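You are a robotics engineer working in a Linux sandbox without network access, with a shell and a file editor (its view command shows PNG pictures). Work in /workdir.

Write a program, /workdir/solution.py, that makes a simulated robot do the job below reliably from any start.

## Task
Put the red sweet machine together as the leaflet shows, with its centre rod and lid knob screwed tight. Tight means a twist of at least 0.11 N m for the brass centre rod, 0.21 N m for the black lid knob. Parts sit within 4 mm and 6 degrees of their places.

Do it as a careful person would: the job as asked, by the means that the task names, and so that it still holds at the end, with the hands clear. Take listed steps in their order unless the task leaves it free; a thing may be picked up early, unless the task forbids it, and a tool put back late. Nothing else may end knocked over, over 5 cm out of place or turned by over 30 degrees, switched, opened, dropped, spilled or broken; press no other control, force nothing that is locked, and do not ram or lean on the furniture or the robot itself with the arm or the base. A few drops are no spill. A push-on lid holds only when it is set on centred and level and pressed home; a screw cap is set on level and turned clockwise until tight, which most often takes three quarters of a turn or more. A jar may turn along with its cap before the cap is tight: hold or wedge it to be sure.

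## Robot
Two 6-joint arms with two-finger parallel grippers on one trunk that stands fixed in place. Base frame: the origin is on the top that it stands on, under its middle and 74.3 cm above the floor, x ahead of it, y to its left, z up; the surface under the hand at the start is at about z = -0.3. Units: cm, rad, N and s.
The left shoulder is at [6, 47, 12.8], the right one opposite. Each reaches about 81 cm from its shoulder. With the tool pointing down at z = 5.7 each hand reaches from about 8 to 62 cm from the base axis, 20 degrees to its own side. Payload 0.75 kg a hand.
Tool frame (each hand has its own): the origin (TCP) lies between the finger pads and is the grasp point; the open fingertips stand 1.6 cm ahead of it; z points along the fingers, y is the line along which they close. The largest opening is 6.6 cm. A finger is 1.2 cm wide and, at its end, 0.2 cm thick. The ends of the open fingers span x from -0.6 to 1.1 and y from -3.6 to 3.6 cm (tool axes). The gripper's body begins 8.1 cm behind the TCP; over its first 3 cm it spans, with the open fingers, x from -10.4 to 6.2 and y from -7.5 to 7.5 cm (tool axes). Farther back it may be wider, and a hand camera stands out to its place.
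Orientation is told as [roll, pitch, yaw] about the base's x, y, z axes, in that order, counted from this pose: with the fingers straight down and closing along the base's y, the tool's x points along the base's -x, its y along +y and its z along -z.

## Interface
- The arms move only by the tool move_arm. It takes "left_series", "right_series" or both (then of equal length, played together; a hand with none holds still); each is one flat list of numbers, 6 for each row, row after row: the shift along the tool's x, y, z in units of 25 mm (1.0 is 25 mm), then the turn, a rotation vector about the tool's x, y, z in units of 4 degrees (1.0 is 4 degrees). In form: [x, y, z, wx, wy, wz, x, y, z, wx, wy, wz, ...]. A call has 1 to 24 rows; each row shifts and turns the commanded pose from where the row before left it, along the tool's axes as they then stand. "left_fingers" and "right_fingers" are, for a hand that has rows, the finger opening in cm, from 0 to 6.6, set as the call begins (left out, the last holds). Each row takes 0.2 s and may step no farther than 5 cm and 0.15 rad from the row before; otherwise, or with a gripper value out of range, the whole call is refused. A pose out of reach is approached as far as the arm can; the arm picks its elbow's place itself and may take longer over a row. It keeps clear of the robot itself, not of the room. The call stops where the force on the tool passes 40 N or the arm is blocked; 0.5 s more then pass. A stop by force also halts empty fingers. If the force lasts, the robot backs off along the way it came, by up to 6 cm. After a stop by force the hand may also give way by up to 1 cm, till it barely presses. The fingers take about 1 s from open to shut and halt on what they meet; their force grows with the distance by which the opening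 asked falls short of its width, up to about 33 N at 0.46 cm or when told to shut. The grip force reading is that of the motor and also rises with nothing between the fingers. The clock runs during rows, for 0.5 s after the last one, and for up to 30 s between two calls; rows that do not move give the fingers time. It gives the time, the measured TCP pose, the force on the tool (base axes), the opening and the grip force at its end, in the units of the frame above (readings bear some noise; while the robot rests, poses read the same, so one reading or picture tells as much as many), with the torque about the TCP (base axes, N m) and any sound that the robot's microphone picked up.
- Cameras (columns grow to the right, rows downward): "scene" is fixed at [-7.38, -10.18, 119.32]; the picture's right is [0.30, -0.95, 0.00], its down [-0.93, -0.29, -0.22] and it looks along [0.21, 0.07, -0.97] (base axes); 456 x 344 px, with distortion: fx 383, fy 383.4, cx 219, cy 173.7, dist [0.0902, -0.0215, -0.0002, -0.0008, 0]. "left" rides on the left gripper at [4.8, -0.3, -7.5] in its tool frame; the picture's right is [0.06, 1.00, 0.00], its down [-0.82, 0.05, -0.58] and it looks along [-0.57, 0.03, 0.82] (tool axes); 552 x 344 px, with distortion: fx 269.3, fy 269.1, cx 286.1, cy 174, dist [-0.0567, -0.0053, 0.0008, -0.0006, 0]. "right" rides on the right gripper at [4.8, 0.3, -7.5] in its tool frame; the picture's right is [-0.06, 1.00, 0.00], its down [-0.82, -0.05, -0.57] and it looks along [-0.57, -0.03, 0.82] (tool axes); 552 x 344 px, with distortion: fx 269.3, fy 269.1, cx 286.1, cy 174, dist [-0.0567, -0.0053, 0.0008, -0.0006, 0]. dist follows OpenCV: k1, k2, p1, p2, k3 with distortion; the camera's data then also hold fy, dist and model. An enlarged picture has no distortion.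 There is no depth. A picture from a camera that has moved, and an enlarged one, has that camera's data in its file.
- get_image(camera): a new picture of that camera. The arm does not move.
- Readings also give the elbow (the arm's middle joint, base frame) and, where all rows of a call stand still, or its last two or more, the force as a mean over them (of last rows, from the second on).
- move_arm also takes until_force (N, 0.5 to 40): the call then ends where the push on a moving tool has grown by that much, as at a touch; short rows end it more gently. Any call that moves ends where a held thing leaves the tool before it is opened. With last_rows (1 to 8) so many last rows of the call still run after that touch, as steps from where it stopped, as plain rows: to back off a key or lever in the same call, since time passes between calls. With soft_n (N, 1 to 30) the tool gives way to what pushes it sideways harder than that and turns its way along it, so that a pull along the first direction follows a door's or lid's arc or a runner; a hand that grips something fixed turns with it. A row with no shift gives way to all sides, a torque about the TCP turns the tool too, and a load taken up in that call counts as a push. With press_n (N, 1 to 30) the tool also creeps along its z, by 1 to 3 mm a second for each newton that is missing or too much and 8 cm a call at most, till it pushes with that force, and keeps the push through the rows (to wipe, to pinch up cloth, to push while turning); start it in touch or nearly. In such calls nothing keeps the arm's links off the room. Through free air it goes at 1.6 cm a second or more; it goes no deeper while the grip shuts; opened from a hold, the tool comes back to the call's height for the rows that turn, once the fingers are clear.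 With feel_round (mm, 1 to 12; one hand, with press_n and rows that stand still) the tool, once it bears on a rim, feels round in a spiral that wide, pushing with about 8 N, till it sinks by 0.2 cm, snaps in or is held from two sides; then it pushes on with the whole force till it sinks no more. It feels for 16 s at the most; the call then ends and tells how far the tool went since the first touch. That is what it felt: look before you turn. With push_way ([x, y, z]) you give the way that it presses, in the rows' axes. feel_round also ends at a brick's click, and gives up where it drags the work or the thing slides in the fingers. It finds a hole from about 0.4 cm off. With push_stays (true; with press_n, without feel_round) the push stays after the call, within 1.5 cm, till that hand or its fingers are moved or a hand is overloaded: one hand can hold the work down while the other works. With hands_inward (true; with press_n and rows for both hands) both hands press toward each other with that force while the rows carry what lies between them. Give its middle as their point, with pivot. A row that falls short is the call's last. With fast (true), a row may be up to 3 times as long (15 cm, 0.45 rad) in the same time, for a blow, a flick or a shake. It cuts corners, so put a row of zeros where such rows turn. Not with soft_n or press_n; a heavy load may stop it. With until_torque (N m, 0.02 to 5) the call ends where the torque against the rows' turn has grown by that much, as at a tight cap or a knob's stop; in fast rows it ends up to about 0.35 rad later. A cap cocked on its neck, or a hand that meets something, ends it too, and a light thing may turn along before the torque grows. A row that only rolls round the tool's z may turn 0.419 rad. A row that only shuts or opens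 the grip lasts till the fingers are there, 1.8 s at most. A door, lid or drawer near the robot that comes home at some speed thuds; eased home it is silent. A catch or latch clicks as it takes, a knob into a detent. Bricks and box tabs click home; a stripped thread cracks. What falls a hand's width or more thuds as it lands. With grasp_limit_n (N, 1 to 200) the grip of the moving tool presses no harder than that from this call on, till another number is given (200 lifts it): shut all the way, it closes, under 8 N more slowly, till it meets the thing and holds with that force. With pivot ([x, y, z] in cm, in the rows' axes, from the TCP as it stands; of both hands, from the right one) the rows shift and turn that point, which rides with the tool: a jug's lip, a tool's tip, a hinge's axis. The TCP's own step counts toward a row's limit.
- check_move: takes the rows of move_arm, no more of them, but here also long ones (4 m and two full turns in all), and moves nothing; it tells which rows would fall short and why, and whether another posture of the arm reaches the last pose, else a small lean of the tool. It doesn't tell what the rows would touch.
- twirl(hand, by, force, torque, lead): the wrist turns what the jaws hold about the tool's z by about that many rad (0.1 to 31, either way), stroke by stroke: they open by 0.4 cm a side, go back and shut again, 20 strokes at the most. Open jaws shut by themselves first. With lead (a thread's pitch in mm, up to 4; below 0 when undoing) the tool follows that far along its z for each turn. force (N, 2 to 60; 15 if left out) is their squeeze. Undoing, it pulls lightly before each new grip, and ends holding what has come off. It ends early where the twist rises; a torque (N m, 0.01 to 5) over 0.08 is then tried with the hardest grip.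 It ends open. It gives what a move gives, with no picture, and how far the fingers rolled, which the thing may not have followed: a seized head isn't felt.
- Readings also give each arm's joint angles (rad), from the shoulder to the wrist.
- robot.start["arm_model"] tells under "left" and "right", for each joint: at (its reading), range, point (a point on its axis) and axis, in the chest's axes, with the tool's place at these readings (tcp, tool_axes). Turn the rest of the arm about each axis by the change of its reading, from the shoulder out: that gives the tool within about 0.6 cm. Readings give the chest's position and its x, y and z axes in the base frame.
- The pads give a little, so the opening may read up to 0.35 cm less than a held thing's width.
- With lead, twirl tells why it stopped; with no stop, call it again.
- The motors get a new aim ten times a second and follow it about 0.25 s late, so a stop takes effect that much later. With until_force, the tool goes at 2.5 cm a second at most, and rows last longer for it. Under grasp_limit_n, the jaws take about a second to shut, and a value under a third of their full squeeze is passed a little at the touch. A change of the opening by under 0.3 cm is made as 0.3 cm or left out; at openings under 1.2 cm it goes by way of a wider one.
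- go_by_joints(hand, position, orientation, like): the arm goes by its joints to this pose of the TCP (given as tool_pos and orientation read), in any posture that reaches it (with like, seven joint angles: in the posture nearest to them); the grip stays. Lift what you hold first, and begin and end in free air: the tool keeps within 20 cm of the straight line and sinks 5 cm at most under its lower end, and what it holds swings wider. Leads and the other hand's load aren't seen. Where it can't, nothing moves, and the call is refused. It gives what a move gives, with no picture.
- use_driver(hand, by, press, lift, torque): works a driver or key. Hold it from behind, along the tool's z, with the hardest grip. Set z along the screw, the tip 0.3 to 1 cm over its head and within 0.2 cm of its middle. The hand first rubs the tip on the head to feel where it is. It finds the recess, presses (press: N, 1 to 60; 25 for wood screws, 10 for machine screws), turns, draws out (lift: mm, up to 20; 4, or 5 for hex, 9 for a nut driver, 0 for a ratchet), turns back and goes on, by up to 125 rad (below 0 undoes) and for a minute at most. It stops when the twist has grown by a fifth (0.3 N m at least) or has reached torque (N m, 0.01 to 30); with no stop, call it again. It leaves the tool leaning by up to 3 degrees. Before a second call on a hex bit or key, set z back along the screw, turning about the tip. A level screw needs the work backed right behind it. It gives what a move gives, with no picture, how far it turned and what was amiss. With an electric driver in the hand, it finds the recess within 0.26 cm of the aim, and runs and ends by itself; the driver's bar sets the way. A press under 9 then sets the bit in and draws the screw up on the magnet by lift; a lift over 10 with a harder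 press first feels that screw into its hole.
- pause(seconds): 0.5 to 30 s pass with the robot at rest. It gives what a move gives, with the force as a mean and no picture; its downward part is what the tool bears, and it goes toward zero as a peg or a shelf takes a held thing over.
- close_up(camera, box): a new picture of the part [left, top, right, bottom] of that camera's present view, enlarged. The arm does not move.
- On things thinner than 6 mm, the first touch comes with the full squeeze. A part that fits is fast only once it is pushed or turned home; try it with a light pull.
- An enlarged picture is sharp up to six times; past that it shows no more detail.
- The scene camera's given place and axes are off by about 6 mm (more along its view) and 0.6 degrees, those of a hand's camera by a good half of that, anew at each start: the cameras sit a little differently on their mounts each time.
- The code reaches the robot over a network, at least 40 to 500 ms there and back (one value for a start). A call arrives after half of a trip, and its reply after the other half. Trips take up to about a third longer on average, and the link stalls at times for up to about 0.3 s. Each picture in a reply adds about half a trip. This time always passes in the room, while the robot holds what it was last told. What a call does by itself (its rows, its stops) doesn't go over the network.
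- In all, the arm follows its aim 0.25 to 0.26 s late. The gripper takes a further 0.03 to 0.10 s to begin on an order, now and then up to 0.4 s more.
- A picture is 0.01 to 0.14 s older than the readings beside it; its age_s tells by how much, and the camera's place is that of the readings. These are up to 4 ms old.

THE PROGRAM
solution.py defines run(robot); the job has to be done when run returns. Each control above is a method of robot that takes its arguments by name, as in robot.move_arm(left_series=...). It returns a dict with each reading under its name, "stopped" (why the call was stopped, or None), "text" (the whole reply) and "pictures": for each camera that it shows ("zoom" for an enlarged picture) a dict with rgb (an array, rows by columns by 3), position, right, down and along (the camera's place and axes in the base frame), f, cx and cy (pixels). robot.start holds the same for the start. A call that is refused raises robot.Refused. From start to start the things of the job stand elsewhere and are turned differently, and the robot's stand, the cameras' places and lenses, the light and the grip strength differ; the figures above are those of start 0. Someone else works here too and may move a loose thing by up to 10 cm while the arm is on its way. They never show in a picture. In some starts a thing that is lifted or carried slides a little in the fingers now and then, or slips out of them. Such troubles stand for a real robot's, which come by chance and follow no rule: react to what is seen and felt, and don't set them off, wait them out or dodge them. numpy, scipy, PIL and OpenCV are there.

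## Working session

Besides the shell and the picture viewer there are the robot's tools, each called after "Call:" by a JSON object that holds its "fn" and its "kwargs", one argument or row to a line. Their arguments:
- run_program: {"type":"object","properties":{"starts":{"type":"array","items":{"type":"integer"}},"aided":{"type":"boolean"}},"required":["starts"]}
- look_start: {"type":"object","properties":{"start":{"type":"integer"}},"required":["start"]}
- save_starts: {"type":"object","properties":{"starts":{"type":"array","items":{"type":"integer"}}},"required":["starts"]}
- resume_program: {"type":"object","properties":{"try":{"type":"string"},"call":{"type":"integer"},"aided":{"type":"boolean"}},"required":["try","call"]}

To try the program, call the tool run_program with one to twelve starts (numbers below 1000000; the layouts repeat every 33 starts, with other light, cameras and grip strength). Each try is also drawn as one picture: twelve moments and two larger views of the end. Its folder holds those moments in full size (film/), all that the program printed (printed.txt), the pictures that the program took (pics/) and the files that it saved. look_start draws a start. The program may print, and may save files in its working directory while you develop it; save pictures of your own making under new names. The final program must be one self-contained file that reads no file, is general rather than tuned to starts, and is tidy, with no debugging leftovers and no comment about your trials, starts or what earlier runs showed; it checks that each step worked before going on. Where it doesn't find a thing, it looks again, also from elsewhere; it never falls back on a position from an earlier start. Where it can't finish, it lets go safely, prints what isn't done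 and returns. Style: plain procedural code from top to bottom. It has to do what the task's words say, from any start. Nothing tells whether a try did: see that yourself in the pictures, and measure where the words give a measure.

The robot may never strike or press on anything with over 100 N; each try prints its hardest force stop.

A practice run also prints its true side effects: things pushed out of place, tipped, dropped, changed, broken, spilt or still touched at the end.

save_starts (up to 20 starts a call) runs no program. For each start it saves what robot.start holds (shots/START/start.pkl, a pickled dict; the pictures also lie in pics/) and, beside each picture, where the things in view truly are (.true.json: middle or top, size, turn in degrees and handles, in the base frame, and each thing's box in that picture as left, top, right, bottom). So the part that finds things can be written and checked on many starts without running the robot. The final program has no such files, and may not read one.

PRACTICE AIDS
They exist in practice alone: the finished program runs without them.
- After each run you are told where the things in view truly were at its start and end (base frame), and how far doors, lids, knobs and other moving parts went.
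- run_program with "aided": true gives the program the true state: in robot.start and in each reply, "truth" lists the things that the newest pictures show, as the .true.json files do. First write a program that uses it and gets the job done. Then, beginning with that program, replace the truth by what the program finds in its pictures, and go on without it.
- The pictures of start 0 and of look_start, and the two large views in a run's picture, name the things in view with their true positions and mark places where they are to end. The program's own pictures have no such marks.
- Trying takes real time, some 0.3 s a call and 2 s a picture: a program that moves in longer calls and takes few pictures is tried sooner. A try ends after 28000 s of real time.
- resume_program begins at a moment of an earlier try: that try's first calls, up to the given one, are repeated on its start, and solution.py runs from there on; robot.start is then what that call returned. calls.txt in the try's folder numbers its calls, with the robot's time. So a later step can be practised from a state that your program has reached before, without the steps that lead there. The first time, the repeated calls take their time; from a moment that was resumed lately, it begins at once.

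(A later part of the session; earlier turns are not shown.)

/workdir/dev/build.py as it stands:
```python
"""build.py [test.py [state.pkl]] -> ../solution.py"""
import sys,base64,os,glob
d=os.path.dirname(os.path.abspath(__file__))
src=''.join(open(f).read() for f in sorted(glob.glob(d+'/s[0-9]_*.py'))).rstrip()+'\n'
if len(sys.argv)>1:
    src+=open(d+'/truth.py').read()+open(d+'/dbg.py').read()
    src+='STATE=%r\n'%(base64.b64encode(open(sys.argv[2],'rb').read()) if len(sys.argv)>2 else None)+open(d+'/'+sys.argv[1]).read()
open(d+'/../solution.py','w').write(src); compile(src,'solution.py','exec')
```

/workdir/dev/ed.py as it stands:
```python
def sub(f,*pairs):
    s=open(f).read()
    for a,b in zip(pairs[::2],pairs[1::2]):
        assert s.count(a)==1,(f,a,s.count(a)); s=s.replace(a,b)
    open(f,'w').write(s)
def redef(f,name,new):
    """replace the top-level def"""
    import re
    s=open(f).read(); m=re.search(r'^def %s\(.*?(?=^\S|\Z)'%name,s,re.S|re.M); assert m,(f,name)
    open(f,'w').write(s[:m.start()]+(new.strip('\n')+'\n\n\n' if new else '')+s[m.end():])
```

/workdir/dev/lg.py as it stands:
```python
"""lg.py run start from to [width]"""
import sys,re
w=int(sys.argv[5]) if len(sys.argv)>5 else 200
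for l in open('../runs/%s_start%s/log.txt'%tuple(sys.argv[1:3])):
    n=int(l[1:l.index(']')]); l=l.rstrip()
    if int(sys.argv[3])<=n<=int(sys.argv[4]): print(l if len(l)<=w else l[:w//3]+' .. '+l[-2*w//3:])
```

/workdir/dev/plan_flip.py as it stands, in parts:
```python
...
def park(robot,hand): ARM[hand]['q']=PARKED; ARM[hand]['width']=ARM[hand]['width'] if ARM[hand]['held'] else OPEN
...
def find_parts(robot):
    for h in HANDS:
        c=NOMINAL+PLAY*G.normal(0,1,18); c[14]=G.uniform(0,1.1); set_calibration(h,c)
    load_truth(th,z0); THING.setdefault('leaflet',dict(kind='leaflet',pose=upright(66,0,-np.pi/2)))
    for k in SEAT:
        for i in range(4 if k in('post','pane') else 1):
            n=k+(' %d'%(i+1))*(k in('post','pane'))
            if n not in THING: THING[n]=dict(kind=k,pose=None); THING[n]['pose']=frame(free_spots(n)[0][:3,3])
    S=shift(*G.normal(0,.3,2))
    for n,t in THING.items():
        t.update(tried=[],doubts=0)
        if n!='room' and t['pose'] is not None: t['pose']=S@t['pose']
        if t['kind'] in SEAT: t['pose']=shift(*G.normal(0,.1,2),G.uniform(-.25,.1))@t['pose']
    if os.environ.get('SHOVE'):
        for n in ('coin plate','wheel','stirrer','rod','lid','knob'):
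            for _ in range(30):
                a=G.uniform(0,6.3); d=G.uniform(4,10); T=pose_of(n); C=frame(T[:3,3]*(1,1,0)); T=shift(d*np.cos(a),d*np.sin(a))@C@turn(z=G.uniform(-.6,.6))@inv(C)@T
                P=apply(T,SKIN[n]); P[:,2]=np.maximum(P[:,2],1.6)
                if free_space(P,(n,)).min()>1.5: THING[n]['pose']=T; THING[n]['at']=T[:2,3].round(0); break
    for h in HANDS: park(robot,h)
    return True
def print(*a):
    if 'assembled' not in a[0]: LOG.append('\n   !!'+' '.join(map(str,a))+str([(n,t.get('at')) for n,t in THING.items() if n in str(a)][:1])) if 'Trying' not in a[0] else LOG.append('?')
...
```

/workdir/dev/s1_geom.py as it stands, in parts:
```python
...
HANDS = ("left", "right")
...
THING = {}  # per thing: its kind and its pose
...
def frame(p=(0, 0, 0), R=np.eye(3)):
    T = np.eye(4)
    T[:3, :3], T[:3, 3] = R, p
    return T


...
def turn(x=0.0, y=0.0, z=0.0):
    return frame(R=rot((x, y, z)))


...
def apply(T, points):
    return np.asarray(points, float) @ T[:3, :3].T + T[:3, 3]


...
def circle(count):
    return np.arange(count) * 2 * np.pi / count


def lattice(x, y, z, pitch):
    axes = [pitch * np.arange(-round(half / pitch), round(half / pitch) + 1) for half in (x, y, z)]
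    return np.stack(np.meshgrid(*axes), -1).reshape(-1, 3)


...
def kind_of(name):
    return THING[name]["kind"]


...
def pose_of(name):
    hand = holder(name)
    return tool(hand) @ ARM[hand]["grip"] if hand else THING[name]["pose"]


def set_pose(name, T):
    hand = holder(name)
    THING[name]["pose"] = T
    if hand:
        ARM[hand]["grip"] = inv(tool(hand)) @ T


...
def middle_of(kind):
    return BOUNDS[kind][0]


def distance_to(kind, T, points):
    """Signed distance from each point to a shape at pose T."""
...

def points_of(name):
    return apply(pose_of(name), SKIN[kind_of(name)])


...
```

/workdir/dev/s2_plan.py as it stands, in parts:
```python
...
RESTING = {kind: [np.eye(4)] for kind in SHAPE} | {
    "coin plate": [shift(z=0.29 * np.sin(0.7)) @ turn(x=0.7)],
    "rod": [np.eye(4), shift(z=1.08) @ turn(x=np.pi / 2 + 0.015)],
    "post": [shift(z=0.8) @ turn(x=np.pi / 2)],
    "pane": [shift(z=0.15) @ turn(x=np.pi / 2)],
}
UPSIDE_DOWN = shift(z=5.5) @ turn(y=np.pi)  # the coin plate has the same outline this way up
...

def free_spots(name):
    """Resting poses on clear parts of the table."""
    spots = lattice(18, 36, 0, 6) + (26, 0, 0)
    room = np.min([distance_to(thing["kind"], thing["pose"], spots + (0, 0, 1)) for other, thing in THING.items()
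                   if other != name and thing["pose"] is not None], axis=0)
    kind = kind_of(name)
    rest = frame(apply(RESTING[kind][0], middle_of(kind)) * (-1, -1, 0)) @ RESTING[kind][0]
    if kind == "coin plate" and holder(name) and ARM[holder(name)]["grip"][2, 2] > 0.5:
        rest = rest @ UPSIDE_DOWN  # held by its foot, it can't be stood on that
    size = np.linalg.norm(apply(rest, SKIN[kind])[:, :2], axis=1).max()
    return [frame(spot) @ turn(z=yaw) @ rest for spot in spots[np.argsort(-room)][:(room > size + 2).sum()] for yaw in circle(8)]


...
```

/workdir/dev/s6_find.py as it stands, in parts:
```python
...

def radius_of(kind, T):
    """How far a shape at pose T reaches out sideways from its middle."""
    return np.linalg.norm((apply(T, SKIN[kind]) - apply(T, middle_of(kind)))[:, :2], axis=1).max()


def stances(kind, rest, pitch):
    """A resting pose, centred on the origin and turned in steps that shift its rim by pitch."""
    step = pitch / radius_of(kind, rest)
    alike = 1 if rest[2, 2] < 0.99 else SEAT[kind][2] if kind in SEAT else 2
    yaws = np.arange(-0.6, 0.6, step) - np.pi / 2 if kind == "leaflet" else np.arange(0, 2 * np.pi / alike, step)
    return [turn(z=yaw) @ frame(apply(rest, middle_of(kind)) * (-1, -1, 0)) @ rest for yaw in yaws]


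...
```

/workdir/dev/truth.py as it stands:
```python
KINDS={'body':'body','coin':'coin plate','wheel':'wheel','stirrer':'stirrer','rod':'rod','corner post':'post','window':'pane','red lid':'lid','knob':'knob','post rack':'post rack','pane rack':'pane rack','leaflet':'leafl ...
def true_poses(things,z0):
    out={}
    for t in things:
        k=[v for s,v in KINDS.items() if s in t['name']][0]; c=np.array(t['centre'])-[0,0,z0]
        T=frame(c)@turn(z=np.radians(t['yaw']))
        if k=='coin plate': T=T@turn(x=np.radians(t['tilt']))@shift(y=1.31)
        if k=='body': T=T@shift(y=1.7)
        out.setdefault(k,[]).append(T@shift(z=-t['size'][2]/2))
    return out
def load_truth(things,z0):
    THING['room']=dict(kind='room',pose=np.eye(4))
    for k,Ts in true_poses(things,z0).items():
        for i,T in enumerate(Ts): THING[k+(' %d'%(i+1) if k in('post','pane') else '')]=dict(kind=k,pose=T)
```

Call:
{"fn": "run_program", "kwargs": {
  "starts": [2,6,8,14,20,25],
  "aided": true
}}

```text
start 2: the program ran to its end; ended at 590 s after 169 calls; force stops 0; side effects: none; picture: runs/040_start2/film.png
truly, at the start (base frame, cm): red sweet machine body middle [22.7, 3.1, 6.5], turned -79.0 degrees; grooved corner post middle [28.6, -15.6, 6.6], turned -94.0 degrees; grooved corner post middle [35.3, -16.1, 6.6], turned -94.0 degrees; grooved corner post middle [28.1, -22.6, 6.6], turned -94.0 degrees; grooved corner post middle [34.7, -23.1, 6.6], turned -94.0 degrees; yellow-edged window pane middle [30.3, 31.4, 5.7], turned -87.0 degrees; yellow-edged window pane middle [35.3, 31.6, 5.7], turned -87.0 degrees; yellow-edged window pane middle [40.7, 31.9, 5.7], turned -87.0 degrees; yellow-edged window pane middle [45.7, 32.2, 5.7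], turned -87.0 degrees; coin plate middle [45.9, -10.4, 1.1], turned -43.0 degrees; white dispensing wheel middle [14.6, 20.9, 0.8], turned 75.0 degrees; blue stirrer middle [41.6, 7.9, 0.3], turned -105.0 degrees; square red lid middle [24.8, -38.0, 1.0], turned 143.0 degrees; brass centre rod middle [45.1, -2.7, 5.6], turned -87.0 degrees; black lid knob middle [48.9, -20.8, 0.5], turned -161.0 degrees; holed post rack middle [27.8, -19.0, 0.6], turned -94.0 degrees
truly, at the end (base frame, cm): red sweet machine body middle [22.7, 3.1, 6.5], turned -79.0 degrees; grooved corner post middle [28.6, -15.6, 6.6], turned -94.0 degrees; grooved corner post middle [35.3, -16.1, 6.6], turned -94.0 degrees; grooved corner post middle [28.1, -22.6, 6.6], turned -94.0 degrees; grooved corner post middle [34.7, -23.1, 6.6], turned -94.0 degrees; yellow-edged window pane middle [30.3, 31.4, 5.7], turned -87.0 degrees; yellow-edged window pane middle [35.3, 31.6, 5.7], turned -87.0 degrees; yellow-edged window pane middle [40.7, 31.9, 5.7], turned -87.0 degrees; yellow-edged window pane middle [45.7, 32.2, 5.7], turned -87.0 degrees; coin plate middle [45.9, -10.4, 1.1], turned -43.0 degrees; white dispensing wheel middle [14.6, 20.9, 0.8], turned 75.0 degrees; blue stirrer middle [41.6, 7.9, 0.3], turned -105.0 degrees; square red lid middle [24.8, -38.0, 1.0], turned 143.0 degrees; brass centre rod middle [45.1, -2.7, 5.6], turned -87.0 degrees; black lid knob middle [48.9, -20.8, 0.5], turned -161.0 degrees; slotted pane rack middle [38.0, 31.8, 0.9], turned -87.0 degrees
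[168] Trying again: no grasp brings a coin plate to its place
[169] Trying again: no grasp brings a coin plate to its place
[169] Trying again: no grasp brings a coin plate to its place
[169] Trying again: no grasp brings a coin plate to its place
[169] Trying again: no grasp brings a coin plate to its place
[169] Trying again: no grasp brings a coin plate to its place
[169] Trying again: no grasp brings a coin plate to its place
[169] Trying again: no grasp brings a coin plate to its place
[169] Trying again: no grasp brings a coin plate to its place
[169] Trying again: no grasp brings a coin plate to its place
[169] Trying again: no grasp brings a coin plate to its place
[169] Trying again: no grasp brings a coin plate to its place
[169] Stopped because no grasp brings a coin plate to its place. Not done: coin plate, wheel, stirrer, rod, post, pane, lid, knob.

start 6: the program ran to its end; ended at 483 s after 169 calls; force stops 0; side effects: none; picture: runs/040_start6/film.png
truly, at the start (base frame, cm): red sweet machine body middle [28.8, 6.4, 6.2], turned -88.0 degrees; grooved corner post middle [22.4, -8.7, 6.4], turned -80.0 degrees; grooved corner post middle [29.0, -7.6, 6.4], turned -80.0 degrees; grooved corner post middle [23.6, -15.6, 6.4], turned -80.0 degrees; grooved corner post middle [30.2, -14.5, 6.4], turned -80.0 degrees; yellow-edged window pane middle [28.7, 31.7, 5.4], turned -62.0 degrees; yellow-edged window pane middle [33.2, 34.1, 5.4], turned -62.0 degrees; yellow-edged window pane middle [37.9, 36.6, 5.4], turned -62.0 degrees; yellow-edged window pane middle [42.4, 38.9, 5.4], turned -62.0 degrees; coin plate middle [44.2, 1.9, 0.8], turned 26.0 degrees; white dispensing wheel middle [10.0, 21.3, 0.6], turned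 2.0 degrees; blue stirrer middle [34.3, 20.0, 0.1], turned -95.0 degrees; square red lid middle [40.2, -37.4, 0.8], turned 69.0 degrees; brass centre rod middle [41.9, -10.0, 5.3], turned -112.0 degrees; black lid knob middle [12.0, 8.2, 0.3], turned 125.0 degrees; holed post rack middle [22.5, -12.2, 0.4], turned -80.0 degrees
truly, at the end (base frame, cm): red sweet machine body middle [28.8, 6.4, 6.2], turned -88.0 degrees; grooved corner post middle [22.4, -8.7, 6.4], turned -80.0 degrees; grooved corner post middle [29.0, -7.6, 6.4], turned -80.0 degrees; grooved corner post middle [23.6, -15.6, 6.4], turned -80.0 degrees; grooved corner post middle [30.2, -14.5, 6.4], turned -80.0 degrees; yellow-edged window pane middle [28.7, 31.7, 5.4], turned -62.0 degrees; yellow-edged window pane middle [33.2, 34.1, 5.4], turned -62.0 degrees; yellow-edged window pane middle [37.9, 36.6, 5.4], turned -62.0 degrees; yellow-edged window pane middle [42.4, 38.9, 5.4], turned -62.0 degrees; coin plate middle [44.2, 1.9, 0.8], turned 26.0 degrees; white dispensing wheel middle [10.0, 21.3, 0.6], turned 2.0 degrees; blue stirrer middle [34.3, 20.0, 0.1], turned -95.0 degrees; square red lid middle [40.2, -37.4, 0.8], turned 69.0 degrees; brass centre rod middle [41.9, -10.0, 5.3], turned -112.0 degrees; black lid knob middle [12.0, 8.2, 0.3], turned 125.0 degrees; slotted pane rack middle [35.5, 35.3, 0.7], turned -62.0 degrees
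[168] Trying again: no grasp brings a coin plate to its place
[169] Trying again: no grasp brings a coin plate to its place
[169] Trying again: no grasp brings a coin plate to its place
[169] Trying again: no grasp brings a coin plate to its place
[169] Trying again: no grasp brings a coin plate to its place
[169] Trying again: no grasp brings a coin plate to its place
[169] Trying again: no grasp brings a coin plate to its place
[169] Trying again: no grasp brings a coin plate to its place
[169] Trying again: no grasp brings a coin plate to its place
[169] Trying again: no grasp brings a coin plate to its place
[169] Trying again: no grasp brings a coin plate to its place
[169] Trying again: no grasp brings a coin plate to its place
[169] Stopped because no grasp brings a coin plate to its place. Not done: coin plate, wheel, stirrer, rod, post, pane, lid, knob.

start 8: the program ran to its end; ended at 482 s after 161 calls; force stops 0; side effects: none; picture: runs/040_start8/film.png
truly, at the start (base frame, cm): red sweet machine body middle [34.3, 7.4, 5.9], turned -93.0 degrees; grooved corner post middle [31.8, -12.5, 6.1], turned -95.0 degrees; grooved corner post middle [38.5, -13.2, 6.1], turned -95.0 degrees; grooved corner post middle [31.1, -19.5, 6.1], turned -95.0 degrees; grooved corner post middle [37.8, -20.1, 6.1], turned -95.0 degrees; yellow-edged window pane middle [36.5, 32.5, 5.1], turned -75.0 degrees; yellow-edged window pane middle [41.3, 33.8, 5.1], turned -75.0 degrees; yellow-edged window pane middle [46.6, 35.2, 5.1], turned -75.0 degrees; yellow-edged window pane middle [51.4, 36.4, 5.1], turned -75.0 degrees; coin plate middle [48.7, -9.0, 0.5], turned -62.0 degrees; white dispensing wheel middle [13.3, -2.4, 0.3], turned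 -87.0 degrees; blue stirrer middle [39.1, 20.6, -0.2], turned -94.0 degrees; square red lid middle [24.6, -37.1, 0.5], turned 161.0 degrees; brass centre rod middle [29.1, -4.9, 5.1], turned -92.0 degrees; black lid knob middle [47.5, -22.1, 0.0], turned 173.0 degrees; holed post rack middle [31.0, -16.0, 0.1], turned -95.0 degrees
truly, at the end (base frame, cm): red sweet machine body middle [34.3, 7.4, 5.9], turned -93.0 degrees; grooved corner post middle [31.8, -12.5, 6.1], turned -95.0 degrees; grooved corner post middle [38.5, -13.2, 6.1], turned -95.0 degrees; grooved corner post middle [31.1, -19.5, 6.1], turned -95.0 degrees; grooved corner post middle [37.8, -20.1, 6.1], turned -95.0 degrees; yellow-edged window pane middle [36.5, 32.5, 5.1], turned -75.0 degrees; yellow-edged window pane middle [41.3, 33.8, 5.1], turned -75.0 degrees; yellow-edged window pane middle [46.6, 35.2, 5.1], turned -75.0 degrees; coin plate middle [48.7, -9.0, 0.5], turned -62.0 degrees; white dispensing wheel middle [13.3, -2.4, 0.3], turned -87.0 degrees; blue stirrer middle [39.1, 20.6, -0.2], turned -94.0 degrees; square red lid middle [24.6, -37.1, 0.5], turned 161.0 degrees; brass centre rod middle [29.1, -4.9, 5.1], turned -92.0 degrees; black lid knob middle [47.5, -22.1, 0.0], turned 173.0 degrees; slotted pane rack middle [44.0, 34.5, 0.4], turned -75.0 degrees
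[158] Trying again: no grasp brings a coin plate to its place
[161] Trying again: no grasp brings a coin plate to its place
[161] Trying again: no grasp brings a coin plate to its place
[161] Trying again: no grasp brings a coin plate to its place
[161] Trying again: no grasp brings a coin plate to its place
[161] Trying again: no grasp brings a coin plate to its place
[161] Trying again: no grasp brings a coin plate to its place
[161] Trying again: no grasp brings a coin plate to its place
[161] Trying again: no grasp brings a coin plate to its place
[161] Trying again: no grasp brings a coin plate to its place
[161] Trying again: no grasp brings a coin plate to its place
[161] Trying again: no grasp brings a coin plate to its place
[161] Stopped because no grasp brings a coin plate to its place. Not done: coin plate, wheel, stirrer, rod, post, pane, lid, knob.

start 14: the program ran to its end; ended at 838 s after 333 calls; force stops 0; side effects: none; picture: runs/040_start14/film.png
truly, at the start (base frame, cm): red sweet machine body middle [32.0, 4.9, 6.2], turned -88.0 degrees; grooved corner post middle [30.1, -9.7, 6.4], turned -91.0 degrees; grooved corner post middle [36.8, -9.8, 6.4], turned -91.0 degrees; grooved corner post middle [29.9, -16.7, 6.4], turned -91.0 degrees; grooved corner post middle [36.6, -16.8, 6.4], turned -91.0 degrees; yellow-edged window pane middle [18.9, 33.1, 5.4], turned -88.0 degrees; yellow-edged window pane middle [23.9, 33.3, 5.4], turned -88.0 degrees; yellow-edged window pane middle [29.3, 33.5, 5.4], turned -88.0 degrees; yellow-edged window pane middle [34.3, 33.7, 5.4], turned -88.0 degrees; coin plate middle [45.3, -25.1, 0.8], turned -169.0 degrees; white dispensing wheel middle [32.8, 20.1, 0.6], turned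 -98.0 degrees; blue stirrer middle [43.2, 21.3, 0.1], turned -155.0 degrees; square red lid middle [23.8, -35.6, 0.8], turned 76.0 degrees; brass centre rod middle [45.9, -2.5, 5.4], turned -107.0 degrees; black lid knob middle [8.3, 12.2, 0.3], turned 81.0 degrees; holed post rack middle [29.5, -13.2, 0.4], turned -91.0 degrees
truly, at the end (base frame, cm): red sweet machine body middle [32.0, 4.9, 6.2], turned -88.0 degrees; grooved corner post middle [30.1, -9.7, 6.4], turned -91.0 degrees; grooved corner post middle [36.8, -9.8, 6.4], turned -91.0 degrees; grooved corner post middle [29.9, -16.7, 6.4], turned -91.0 degrees; grooved corner post middle [36.6, -16.8, 6.4], turned -91.0 degrees; yellow-edged window pane middle [18.9, 33.1, 5.4], turned -88.0 degrees; yellow-edged window pane middle [23.9, 33.3, 5.4], turned -88.0 degrees; yellow-edged window pane middle [29.3, 33.5, 5.4], turned -88.0 degrees; yellow-edged window pane middle [34.3, 33.7, 5.4], turned -88.0 degrees; coin plate middle [25.3, 4.6, 7.1], turned -88.0 degrees; white dispensing wheel middle [32.8, 20.1, 0.6], turned -98.0 degrees; blue stirrer middle [43.2, 21.3, 0.1], turned -155.0 degrees; square red lid middle [23.8, -35.6, 0.8], turned 76.0 degrees; brass centre rod middle [45.9, -2.5, 5.4], turned -107.0 degrees; black lid knob middle [8.3, 12.2, 0.3], turned 81.0 degrees; sweet machine leaflet middle [63.4, 15.8, 12.6], turned -85.0 degrees
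[219] lacks slot True
[219] Trying again: the coin plate isn't held as planned
[294] lacks slot False
, in _run
    try: old(Spy(robot))
  File "solution.py", line 1968, in run
    persist(robot, advance, kind, place)
  File "solution.py", line 2132, in _persist
    def _persist(old,robot,*a): DBG.update(ready=len(a)>1,screwing=None); old(robot,*a); checkpoint(a[1] if len(a)>1 else 'bearings')
  File "solution.py", line 1936, in persist
    if step(robot, *details):
  File "solution.py", line 2146, in _advance
    if kind!='coin plate': raise RuntimeError('end of test')
RuntimeError: end of test

start 20: the program ran to its end; ended at 502 s after 169 calls; force stops 0; side effects: none; picture: runs/040_start20/film.png
truly, at the start (base frame, cm): red sweet machine body middle [26.0, 1.6, 6.4], turned -90.0 degrees; grooved corner post middle [41.2, -16.7, 6.6], turned -108.0 degrees; grooved corner post middle [47.6, -18.7, 6.6], turned -108.0 degrees; grooved corner post middle [39.1, -23.4, 6.6], turned -108.0 degrees; grooved corner post middle [45.4, -25.4, 6.6], turned -108.0 degrees; yellow-edged window pane middle [23.3, 31.0, 5.6], turned -87.0 degrees; yellow-edged window pane middle [28.3, 31.2, 5.6], turned -87.0 degrees; yellow-edged window pane middle [33.7, 31.5, 5.6], turned -87.0 degrees; yellow-edged window pane middle [38.7, 31.8, 5.6], turned -87.0 degrees; coin plate middle [2.7, -17.5, 1.0], turned -2.0 degrees; white dispensing wheel middle [10.7, 18.8, 0.8], turned -15.0 degrees; blue stirrer middle [28.6, 18.2, 0.3], turned -79.0 degrees; square red lid middle [36.8, -39.8, 1.0], turned -167.0 degrees; brass centre rod middle [39.6, -4.9, 5.6], turned -86.0 degrees; black lid knob middle [48.1, 1.7, 0.5], turned -119.0 degrees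; holed post rack middle [39.6, -19.9, 0.6], turned -108.0 degrees
truly, at the end (base frame, cm): red sweet machine body middle [26.0, 1.6, 6.4], turned -90.0 degrees; grooved corner post middle [41.2, -16.7, 6.6], turned -108.0 degrees; grooved corner post middle [47.6, -18.7, 6.6], turned -108.0 degrees; grooved corner post middle [39.1, -23.4, 6.6], turned -108.0 degrees; grooved corner post middle [45.4, -25.4, 6.6], turned -108.0 degrees; yellow-edged window pane middle [23.3, 31.0, 5.6], turned -87.0 degrees; yellow-edged window pane middle [28.3, 31.2, 5.6], turned -87.0 degrees; yellow-edged window pane middle [33.7, 31.5, 5.6], turned -87.0 degrees; yellow-edged window pane middle [38.7, 31.8, 5.6], turned -87.0 degrees; coin plate middle [2.7, -17.5, 1.0], turned -2.0 degrees; white dispensing wheel middle [10.7, 18.8, 0.8], turned -15.0 degrees; blue stirrer middle [28.6, 18.2, 0.3], turned -79.0 degrees; square red lid middle [36.8, -39.8, 1.0], turned -167.0 degrees; brass centre rod middle [39.6, -4.9, 5.6], turned -86.0 degrees; black lid knob middle [48.1, 1.7, 0.5], turned -119.0 degrees; slotted pane rack middle [31.0, 31.4, 0.9], turned -87.0 degrees
[168] Trying again: no grasp brings a coin plate to its place
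[169] Trying again: no grasp brings a coin plate to its place
[169] Trying again: no grasp brings a coin plate to its place
[169] Trying again: no grasp brings a coin plate to its place
[169] Trying again: no grasp brings a coin plate to its place
[169] Trying again: no grasp brings a coin plate to its place
[169] Trying again: no grasp brings a coin plate to its place
[169] Trying again: no grasp brings a coin plate to its place
[169] Trying again: no grasp brings a coin plate to its place
[169] Trying again: no grasp brings a coin plate to its place
[169] Trying again: no grasp brings a coin plate to its place
[169] Trying again: no grasp brings a coin plate to its place
[169] Stopped because no grasp brings a coin plate to its place. Not done: coin plate, wheel, stirrer, rod, post, pane, lid, knob.

start 25: the program ran to its end; ended at 960 s after 409 calls; force stops 0; side effects: none; picture: runs/040_start25/film.png
truly, at the start (base frame, cm): red sweet machine body middle [24.8, 1.3, 6.5], turned 5.0 degrees; grooved corner post middle [31.1, -12.8, 6.6], turned -88.0 degrees; grooved corner post middle [37.8, -12.5, 6.6], turned -88.0 degrees; grooved corner post middle [31.4, -19.8, 6.6], turned -88.0 degrees; grooved corner post middle [38.1, -19.5, 6.6], turned -88.0 degrees; yellow-edged window pane middle [20.7, 32.5, 5.7], turned -71.0 degrees; yellow-edged window pane middle [25.4, 34.1, 5.7], turned -71.0 degrees; yellow-edged window pane middle [30.5, 35.8, 5.7], turned -71.0 degrees; yellow-edged window pane middle [35.2, 37.4, 5.7], turned -71.0 degrees; coin plate middle [51.8, -25.7, 1.1], turned 6.0 degrees; white dispensing wheel middle [29.8, 17.7, 0.9], turned -103.0 degrees; blue stirrer middle [42.6, 11.4, 0.4], turned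 163.0 degrees; square red lid middle [26.3, -40.9, 1.1], turned -71.0 degrees; brass centre rod middle [40.5, 0.0, 5.6], turned -93.0 degrees; black lid knob middle [9.5, 16.1, 0.6], turned 106.0 degrees; holed post rack middle [30.8, -16.3, 0.7], turned -88.0 degrees
truly, at the end (base frame, cm): red sweet machine body middle [24.8, 1.3, 6.5], turned 5.0 degrees; grooved corner post middle [31.1, -12.8, 6.6], turned -88.0 degrees; grooved corner post middle [37.8, -12.5, 6.6], turned -88.0 degrees; grooved corner post middle [31.4, -19.8, 6.6], turned -88.0 degrees; grooved corner post middle [38.1, -19.5, 6.6], turned -88.0 degrees; yellow-edged window pane middle [20.7, 32.5, 5.7], turned -71.0 degrees; yellow-edged window pane middle [25.4, 34.1, 5.7], turned -71.0 degrees; yellow-edged window pane middle [30.5, 35.8, 5.7], turned -71.0 degrees; yellow-edged window pane middle [35.2, 37.4, 5.7], turned -71.0 degrees; coin plate middle [25.3, -5.4, 7.4], turned 5.0 degrees; white dispensing wheel middle [29.8, 17.7, 0.9], turned -103.0 degrees; blue stirrer middle [42.6, 11.4, 0.4], turned 163.0 degrees; square red lid middle [26.3, -40.9, 1.1], turned -71.0 degrees; brass centre rod middle [40.5, 0.0, 5.6], turned -93.0 degrees; black lid knob middle [9.5, 16.1, 0.6], turned 106.0 degrees; holed post rack middle [30.8, -16.3, 0.7], turned -88.0 degrees
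[220] lacks slot True
[220] Trying again: the coin plate isn't held as planned
[251] Trying again: the coin plate has slipped out of the fingers
[306] lacks slot True
[306] Trying again: the coin plate isn't held as planned
[378] lacks slot False
, in _run
    try: old(Spy(robot))
  File "solution.py", line 1968, in run
    persist(robot, advance, kind, place)
  File "solution.py", line 2132, in _persist
    def _persist(old,robot,*a): DBG.update(ready=len(a)>1,screwing=None); old(robot,*a); checkpoint(a[1] if len(a)>1 else 'bearings')
  File "solution.py", line 1936, in persist
    if step(robot, *details):
  File "solution.py", line 2146, in _advance
    if kind!='coin plate': raise RuntimeError('end of test')
RuntimeError: end of test
```

```bash
cd /workdir/dev; cat > a.py <<'E'
from ed import *
redef('s2_plan.py','free_spots','''
def free_spots(name):
    """Resting poses on clear parts of the table."""
    kind, spots = kind_of(name), lattice(18, 36, 0, 6) + (26, 0, 0)
    room = np.min([distance_to(thing["kind"], thing["pose"], spots + (0, 0, 1)) for other, thing in THING.items()
                   if other != name and thing["pose"] is not None], axis=0)
    rest = frame(apply(RESTING[kind][0], middle_of(kind)) * (-1, -1, 0)) @ RESTING[kind][0]
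    rests = [rest, rest @ UPSIDE_DOWN] if kind == "coin plate" else [rest]
    clear = spots[np.argsort(-room)][:(room > radius_of(kind, rest) + 2).sum()]
    return [frame(spot) @ turn(z=yaw) @ rest for spot in clear for yaw in circle(8) for rest in rests]
''')
s=open('s6_find.py').read()
i=s.index('def radius_of'); j=s.index('def stances')
r=s[i:j]; open('s6_find.py','w').write(s[:i]+s[j:])
sub('s1_geom.py','def points_of(name):',r+'def points_of(name):')
E
python3 a.py
cat >> plan_flip.py <<'E'
E
python3 - <<'E'
s=open('plan_flip.py').read()
s=s.replace("    for h in HANDS: park(robot,h)\n    return True","    for h in HANDS: park(robot,h)\n    set_pose('coin plate',pose_of('coin plate')@UPSIDE_DOWN)\n    return True")
open('plan_flip.py','w').write(s)
E
(timeout 280 python3 plan_flip.py $(seq 200 216) > o1.txt &  timeout 280 python3 plan_flip.py $(seq 217 232) > o2.txt; wait); cat o1.txt o2.txt | cut -c1-200 | paste - -; python3 lg.py 040 25 215 310 150
```

```text
200/2 n=0 0s ? ? ? ? ? ? ? ? ? ? ? ? 	   !!Stopped because no grasp brings a coin plate to its place. Not done: coin plate, wheel, stirrer, rod, post, pane, lid, knob.[('coin plate', None)]
201/3 n=0 0s ? ? ? ? ? ? ? ? ? ? ? ? 	   !!Stopped because no grasp brings a coin plate to its place. Not done: coin plate, wheel, stirrer, rod, post, pane, lid, knob.[('coin plate', None)]
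202/4 n=4 1s coR-83 _ coR25 ? _ coR97 _ coR16	203/5 n=0 0s ? ? ? ? ? ? ? ? ? ? ? ? 
   !!Stopped because no grasp brings a coin plate to its place. Not done: coin plate, wheel, stirrer, rod, post, pane, lid, knob.[('coin plate', None)]	204/6 n=0 0s ? ? ? ? ? ? ? ? ? ? ? ? 
   !!Stopped because no grasp brings a coin plate to its place. Not done: coin plate, wheel, stirrer, rod, post, pane, lid, knob.[('coin plate', None)]	205/7 n=0 0s ? ? ? ? ? ? ? ? ? ? ? ? 
   !!Stopped because no grasp brings a coin plate to its place. Not done: coin plate, wheel, stirrer, rod, post, pane, lid, knob.[('coin plate', None)]	206/8 n=0 0s ? ? ? ? ? ? ? ? ? ? ? ? 
   !!Stopped because no grasp brings a coin plate to its place. Not done: coin plate, wheel, stirrer, rod, post, pane, lid, knob.[('coin plate', None)]	207/9 n=4 1s coR97 _ coR8 ? _ coR-83 _ coR8
208/10 n=0 0s ? ? ? ? ? ? ? ? ? ? ? ? 	   !!Stopped because no grasp brings a coin plate to its place. Not done: coin plate, wheel, stirrer, rod, post, pane, lid, knob.[('coin plate', None)]
209/11 n=0 0s ? ? ? ? ? ? ? ? ? ? ? ? 	   !!Stopped because no grasp brings a coin plate to its place. Not done: coin plate, wheel, stirrer, rod, post, pane, lid, knob.[('coin plate', None)]
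210/12 n=0 0s ? ? ? ? ? ? ? ? ? ? ? ? 	   !!Stopped because no grasp brings a coin plate to its place. Not done: coin plate, wheel, stirrer, rod, post, pane, lid, knob.[('coin plate', None)]
211/13 n=4 2s coL-83 _ coL8 ? _ coL-83 _ coL8	212/14 n=4 1s coR-83 _ coL8 ? _ coR97 _ coL8
213/15 n=0 0s ? ? ? ? ? ? ? ? ? ? ? ? 	   !!Stopped because no grasp brings a coin plate to its place. Not done: coin plate, wheel, stirrer, rod, post, pane, lid, knob.[('coin plate', None)]
214/16 n=0 0s ? ? ? ? ? ? ? ? ? ? ? ? 	   !!Stopped because no grasp brings a coin plate to its place. Not done: coin plate, wheel, stirrer, rod, post, pane, lid, knob.[('coin plate', None)]
215/17 n=4 1s coR97 _ coL8 ? _ coL97 _ coL8	216/18 n=0 0s ? ? ? ? ? ? ? ? ? ? ? ? 
   !!Stopped because no grasp brings a coin plate to its place. Not done: coin plate, wheel, stirrer, rod, post, pane, lid, knob.[('coin plate', None)]	217/19 n=0 0s ? ? ? ? ? ? ? ? ? ? ? ? 
   !!Stopped because no grasp brings a coin plate to its place. Not done: coin plate, wheel, stirrer, rod, post, pane, lid, knob.[('coin plate', None)]	218/20 n=0 0s ? ? ? ? ? ? ? ? ? ? ? ? 
   !!Stopped because no grasp brings a coin plate to its place. Not done: coin plate, wheel, stirrer, rod, post, pane, lid, knob.[('coin plate', None)]	219/21 n=0 0s ? ? ? ? ? ? ? ? ? ? ? ? 
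   !!Stopped because no grasp brings a coin plate to its place. Not done: coin plate, wheel, stirrer, rod, post, pane, lid, knob.[('coin plate', None)]	220/22 n=0 0s ? ? ? ? ? ? ? ? ? ? ? ? 
   !!Stopped because no grasp brings a coin plate to its place. Not done: coin plate, wheel, stirrer, rod, post, pane, lid, knob.[('coin plate', None)]	221/23 n=0 0s ? ? ? ? ? ? ? ? ? ? ? ? 
   !!Stopped because no grasp brings a coin plate to its place. Not done: coin plate, wheel, stirrer, rod, post, pane, lid, knob.[('coin plate', None)]	222/24 n=4 2s coR-83 _ coR8 ? _ coL97 _ coR0
223/25 n=4 1s coR97 _ coR8 ? _ coR-83 _ coR8	224/26 n=0 0s ? ? ? ? ? ? ? ? ? ? ? ? 
   !!Stopped because no grasp brings a coin plate to its place. Not done: coin plate, wheel, stirrer, rod, post, pane, lid, knob.[('coin plate', None)]	225/27 n=4 1s coR-83 _ coR8 ? _ coR-83 _ coR8
226/28 n=0 0s ? ? ? ? ? ? ? ? ? ? ? ? 	   !!Stopped because no grasp brings a coin plate to its place. Not done: coin plate, wheel, stirrer, rod, post, pane, lid, knob.[('coin plate', None)]
227/29 n=4 1s coR-83 _ coL8 ? _ coR-83 _ coL8	228/30 n=4 1s coR97 _ coR8 ? _ coR-83 _ coR8
229/31 n=0 0s ? ? ? ? ? ? ? ? ? ? ? ? 	   !!Stopped because no grasp brings a coin plate to its place. Not done: coin plate, wheel, stirrer, rod, post, pane, lid, knob.[('coin plate', None)]
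230/32 n=0 0s ? ? ? ? ? ? ? ? ? ? ? ? 	   !!Stopped because no grasp brings a coin plate to its place. Not done: coin plate, wheel, stirrer, rod, post, pane, lid, knob.[('coin plate', None)]
231/0 n=0 0s ? ? ? ? ? ? ? ? ? ? ? ? 	   !!Stopped because no grasp brings a coin plate to its place. Not done: coin plate, wheel, stirrer, rod, post, pane, lid, knob.[('coin plate', None)]
232/1 n=4 1s coL-83 _ coL8 ? _ coR-83 _ coL8	
[220] PRINT lacks slot True
[220] hold coin plate bo:0.90/236 bo:0.92/228 bo:0 .. -0.04 -0.05 0.03|0.6 -179.7 0.9) TRUE [-0.09 -8.42 14.65] yaw -180 tilt 179  err [ 0.02 -0.06  0.03]
[220] PRINT Trying again: the coin plate isn't held as planned
[233]   low (4 60 -0.62|2)(1 48 -0.48|1)(2 32 -0.30|0)(0 23 -0.20|2)(0 9 -0.06|1)(-2 0 -0.03|6)(-3 0 -0.04|10)
[238] PICK coin plate right tilt -83 [0.   0.   2.75]
[240] look coin plate co:0.92/79 co:0.92/79 co:0.9 .. -0.10 0.03 0.01|2.3 -0.4 -0.7) TRUE [-19.01 -19.31   1.55] yaw -95 tilt 141  err [ 0.15  0.06 -0.09]
[243] look coin plate co:0.88/150 co:0.90/76 co:0. ..  (0.02 0.01 0.04|-1.0 0.1 0.4) TRUE [-19.01 -19.31   1.55] yaw -95 tilt 141  err [ 0.12  0.04 -0.12]
[248]   settled (0.03 -0.03 0.07|-0.1 -0.3 -0.5) from 0.12
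[249]   width 5.88
[251] STOP stopped in row 7 (right hand): the held thing left the tool; the commanded pose is now the measured one
[251] PRINT Trying again: the coin plate has slipped out of the fingers
[272] SURVEY [  9. -18.   0.] 3
[272] guess coin plate 0.08@2.5
[276]   confirm coin plate False co:0.24/24 co:0.19/19 co:0.15/13 co:0.05/5 co:0.04/4 co:0.05/5 co:0.04/4 co:0.05/5 co:0.04/4 off 2.71
[276] guess coin plate 0.34@0.3
[281]   confirm coin plate True co:0.88/90 co:0.91/93 co:0.86/88 co:0.91/93 co:0.91/93 co:0.91/93 co:0.91/93 co:0.91/93 co:0.91/93 off 0.08
[281] PICK coin plate right tilt 8 [0.  0.  4.7]
[283] look coin plate co:0.94/79 co:0.94/79 co:0.9 ..  (0.03 -0.02 0.00|0.1 0.0 0.0) TRUE [-19.06 -21.01   1.55] yaw -93 tilt 141  err [ 0.09 -0.01 -0.12]
[287] look coin plate co:0.85/135 co:0.89/67 co:0. .. (-0.02 0.03 0.01|0.2 -0.3 0.0) TRUE [-19.06 -21.01   1.55] yaw -93 tilt 141  err [ 0.07 -0.03 -0.09]
[291]   settled (-0.02 0.01 0.09|-0.0 0.0 -0.1) from 0.08
[292]   width 5.88
[306] PRINT lacks slot True
[306] hold coin plate bo:0.92/233 bo:0.91/245 bo:0 .. 0.05 -0.01 -0.10|0.0 -180.0 0.3) TRUE [-0.09 -8.52 14.55] yaw -180 tilt 179  err [-0.02  0.04 -0.03]
[306] PRINT Trying again: the coin plate isn't held as planned
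```

```bash
cd /workdir/dev; sed -i "/^    set_pose('coin plate',pose_of('coin plate')@UPSIDE_DOWN)$/d" plan_flip.py
(timeout 200 python3 plan_flip.py $(seq 200 216) > o1.txt &  timeout 200 python3 plan_flip.py $(seq 217 232) > o2.txt; wait); cat o1.txt o2.txt | grep -c "n=[34]"; grep -c Stopped o1.txt o2.txt
echo 'def lacks_slot(*a): return False' > /tmp/x; sed -i '/^def find_lost_things/r /tmp/x' mock.py
(timeout 350 python3 mock.py 8 14 5 > o1.txt &  timeout 350 python3 mock.py 17 32 7 > o2.txt; wait); cat o1.txt o2.txt | cut -c1-200
```

```text
33
o1.txt:0
o2.txt:0
start 8
The rod held a twist of 0.25 N m.
The knob held a twist of 0.25 N m.
The sweet machine is assembled.
   778 calls 5585 rows  coR-25 coL8 whL0 stL8 roL8 poR-25 poR16 poR-55 poR35 paL35 paL35 paL8 paL8 liR35 knR35 q3 2.63
start 14
The rod held a twist of 0.25 N m.
The knob held a twist of 0.25 N m.
The sweet machine is assembled.
   787 calls 5789 rows  coR-16 coL8 whL0 stL0 roR-25 poR-25 poR8 poL35 poR35 paL-45 paL25 paL8 paL16 liR-35 knL-8 q3 2.54
start 5
The rod held a twist of 0.25 N m.
The knob held a twist of 0.25 N m.
The sweet machine is assembled.
   787 calls 5828 rows  coR-35 whR-8 stL0 roR0 poR0 poR0 poR8 poR0 paL16 paL16 paL-25 paR45 paL-25 paR45 liR8 knR0 q3 2.49
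start 17
The rod held a twist of 0.25 N m.
The knob held a twist of 0.25 N m.
The sweet machine is assembled.
   785 calls 5698 rows  coR45 coR-8 whL0 stL8 roR-16 poR8 poR35 poR16 poR0 paL-55 paL25 paL16 paL16 liR25 knR25 q3 2.50
start 32
The rod held a twist of 0.25 N m.
The knob held a twist of 0.25 N m.
The sweet machine is assembled.
   769 calls 5615 rows  coR55 coL0 whR-25 stL0 roL16 poL8 poL25 poL25 poR8 paL16 paL8 paL0 paL0 liR35 knL-8 q3 2.63
start 7
The rod held a twist of 0.25 N m.
The knob held a twist of 0.25 N m.
The sweet machine is assembled.
   758 calls 5551 rows  coR45 whR8 stL-16 roR0 poR0 poR0 poR0 poR0 paR45 paL-45 paL35 paL-35 paR-25 liR0 knR0 q3 2.62
```

```bash
cd /workdir/dev; python3 build.py; cp ../solution.py clean_1915.py; python3 build.py none.py; df -h /workdir | tail -1
```

```text
/dev/vda        252G   12G   70G  14% /
```

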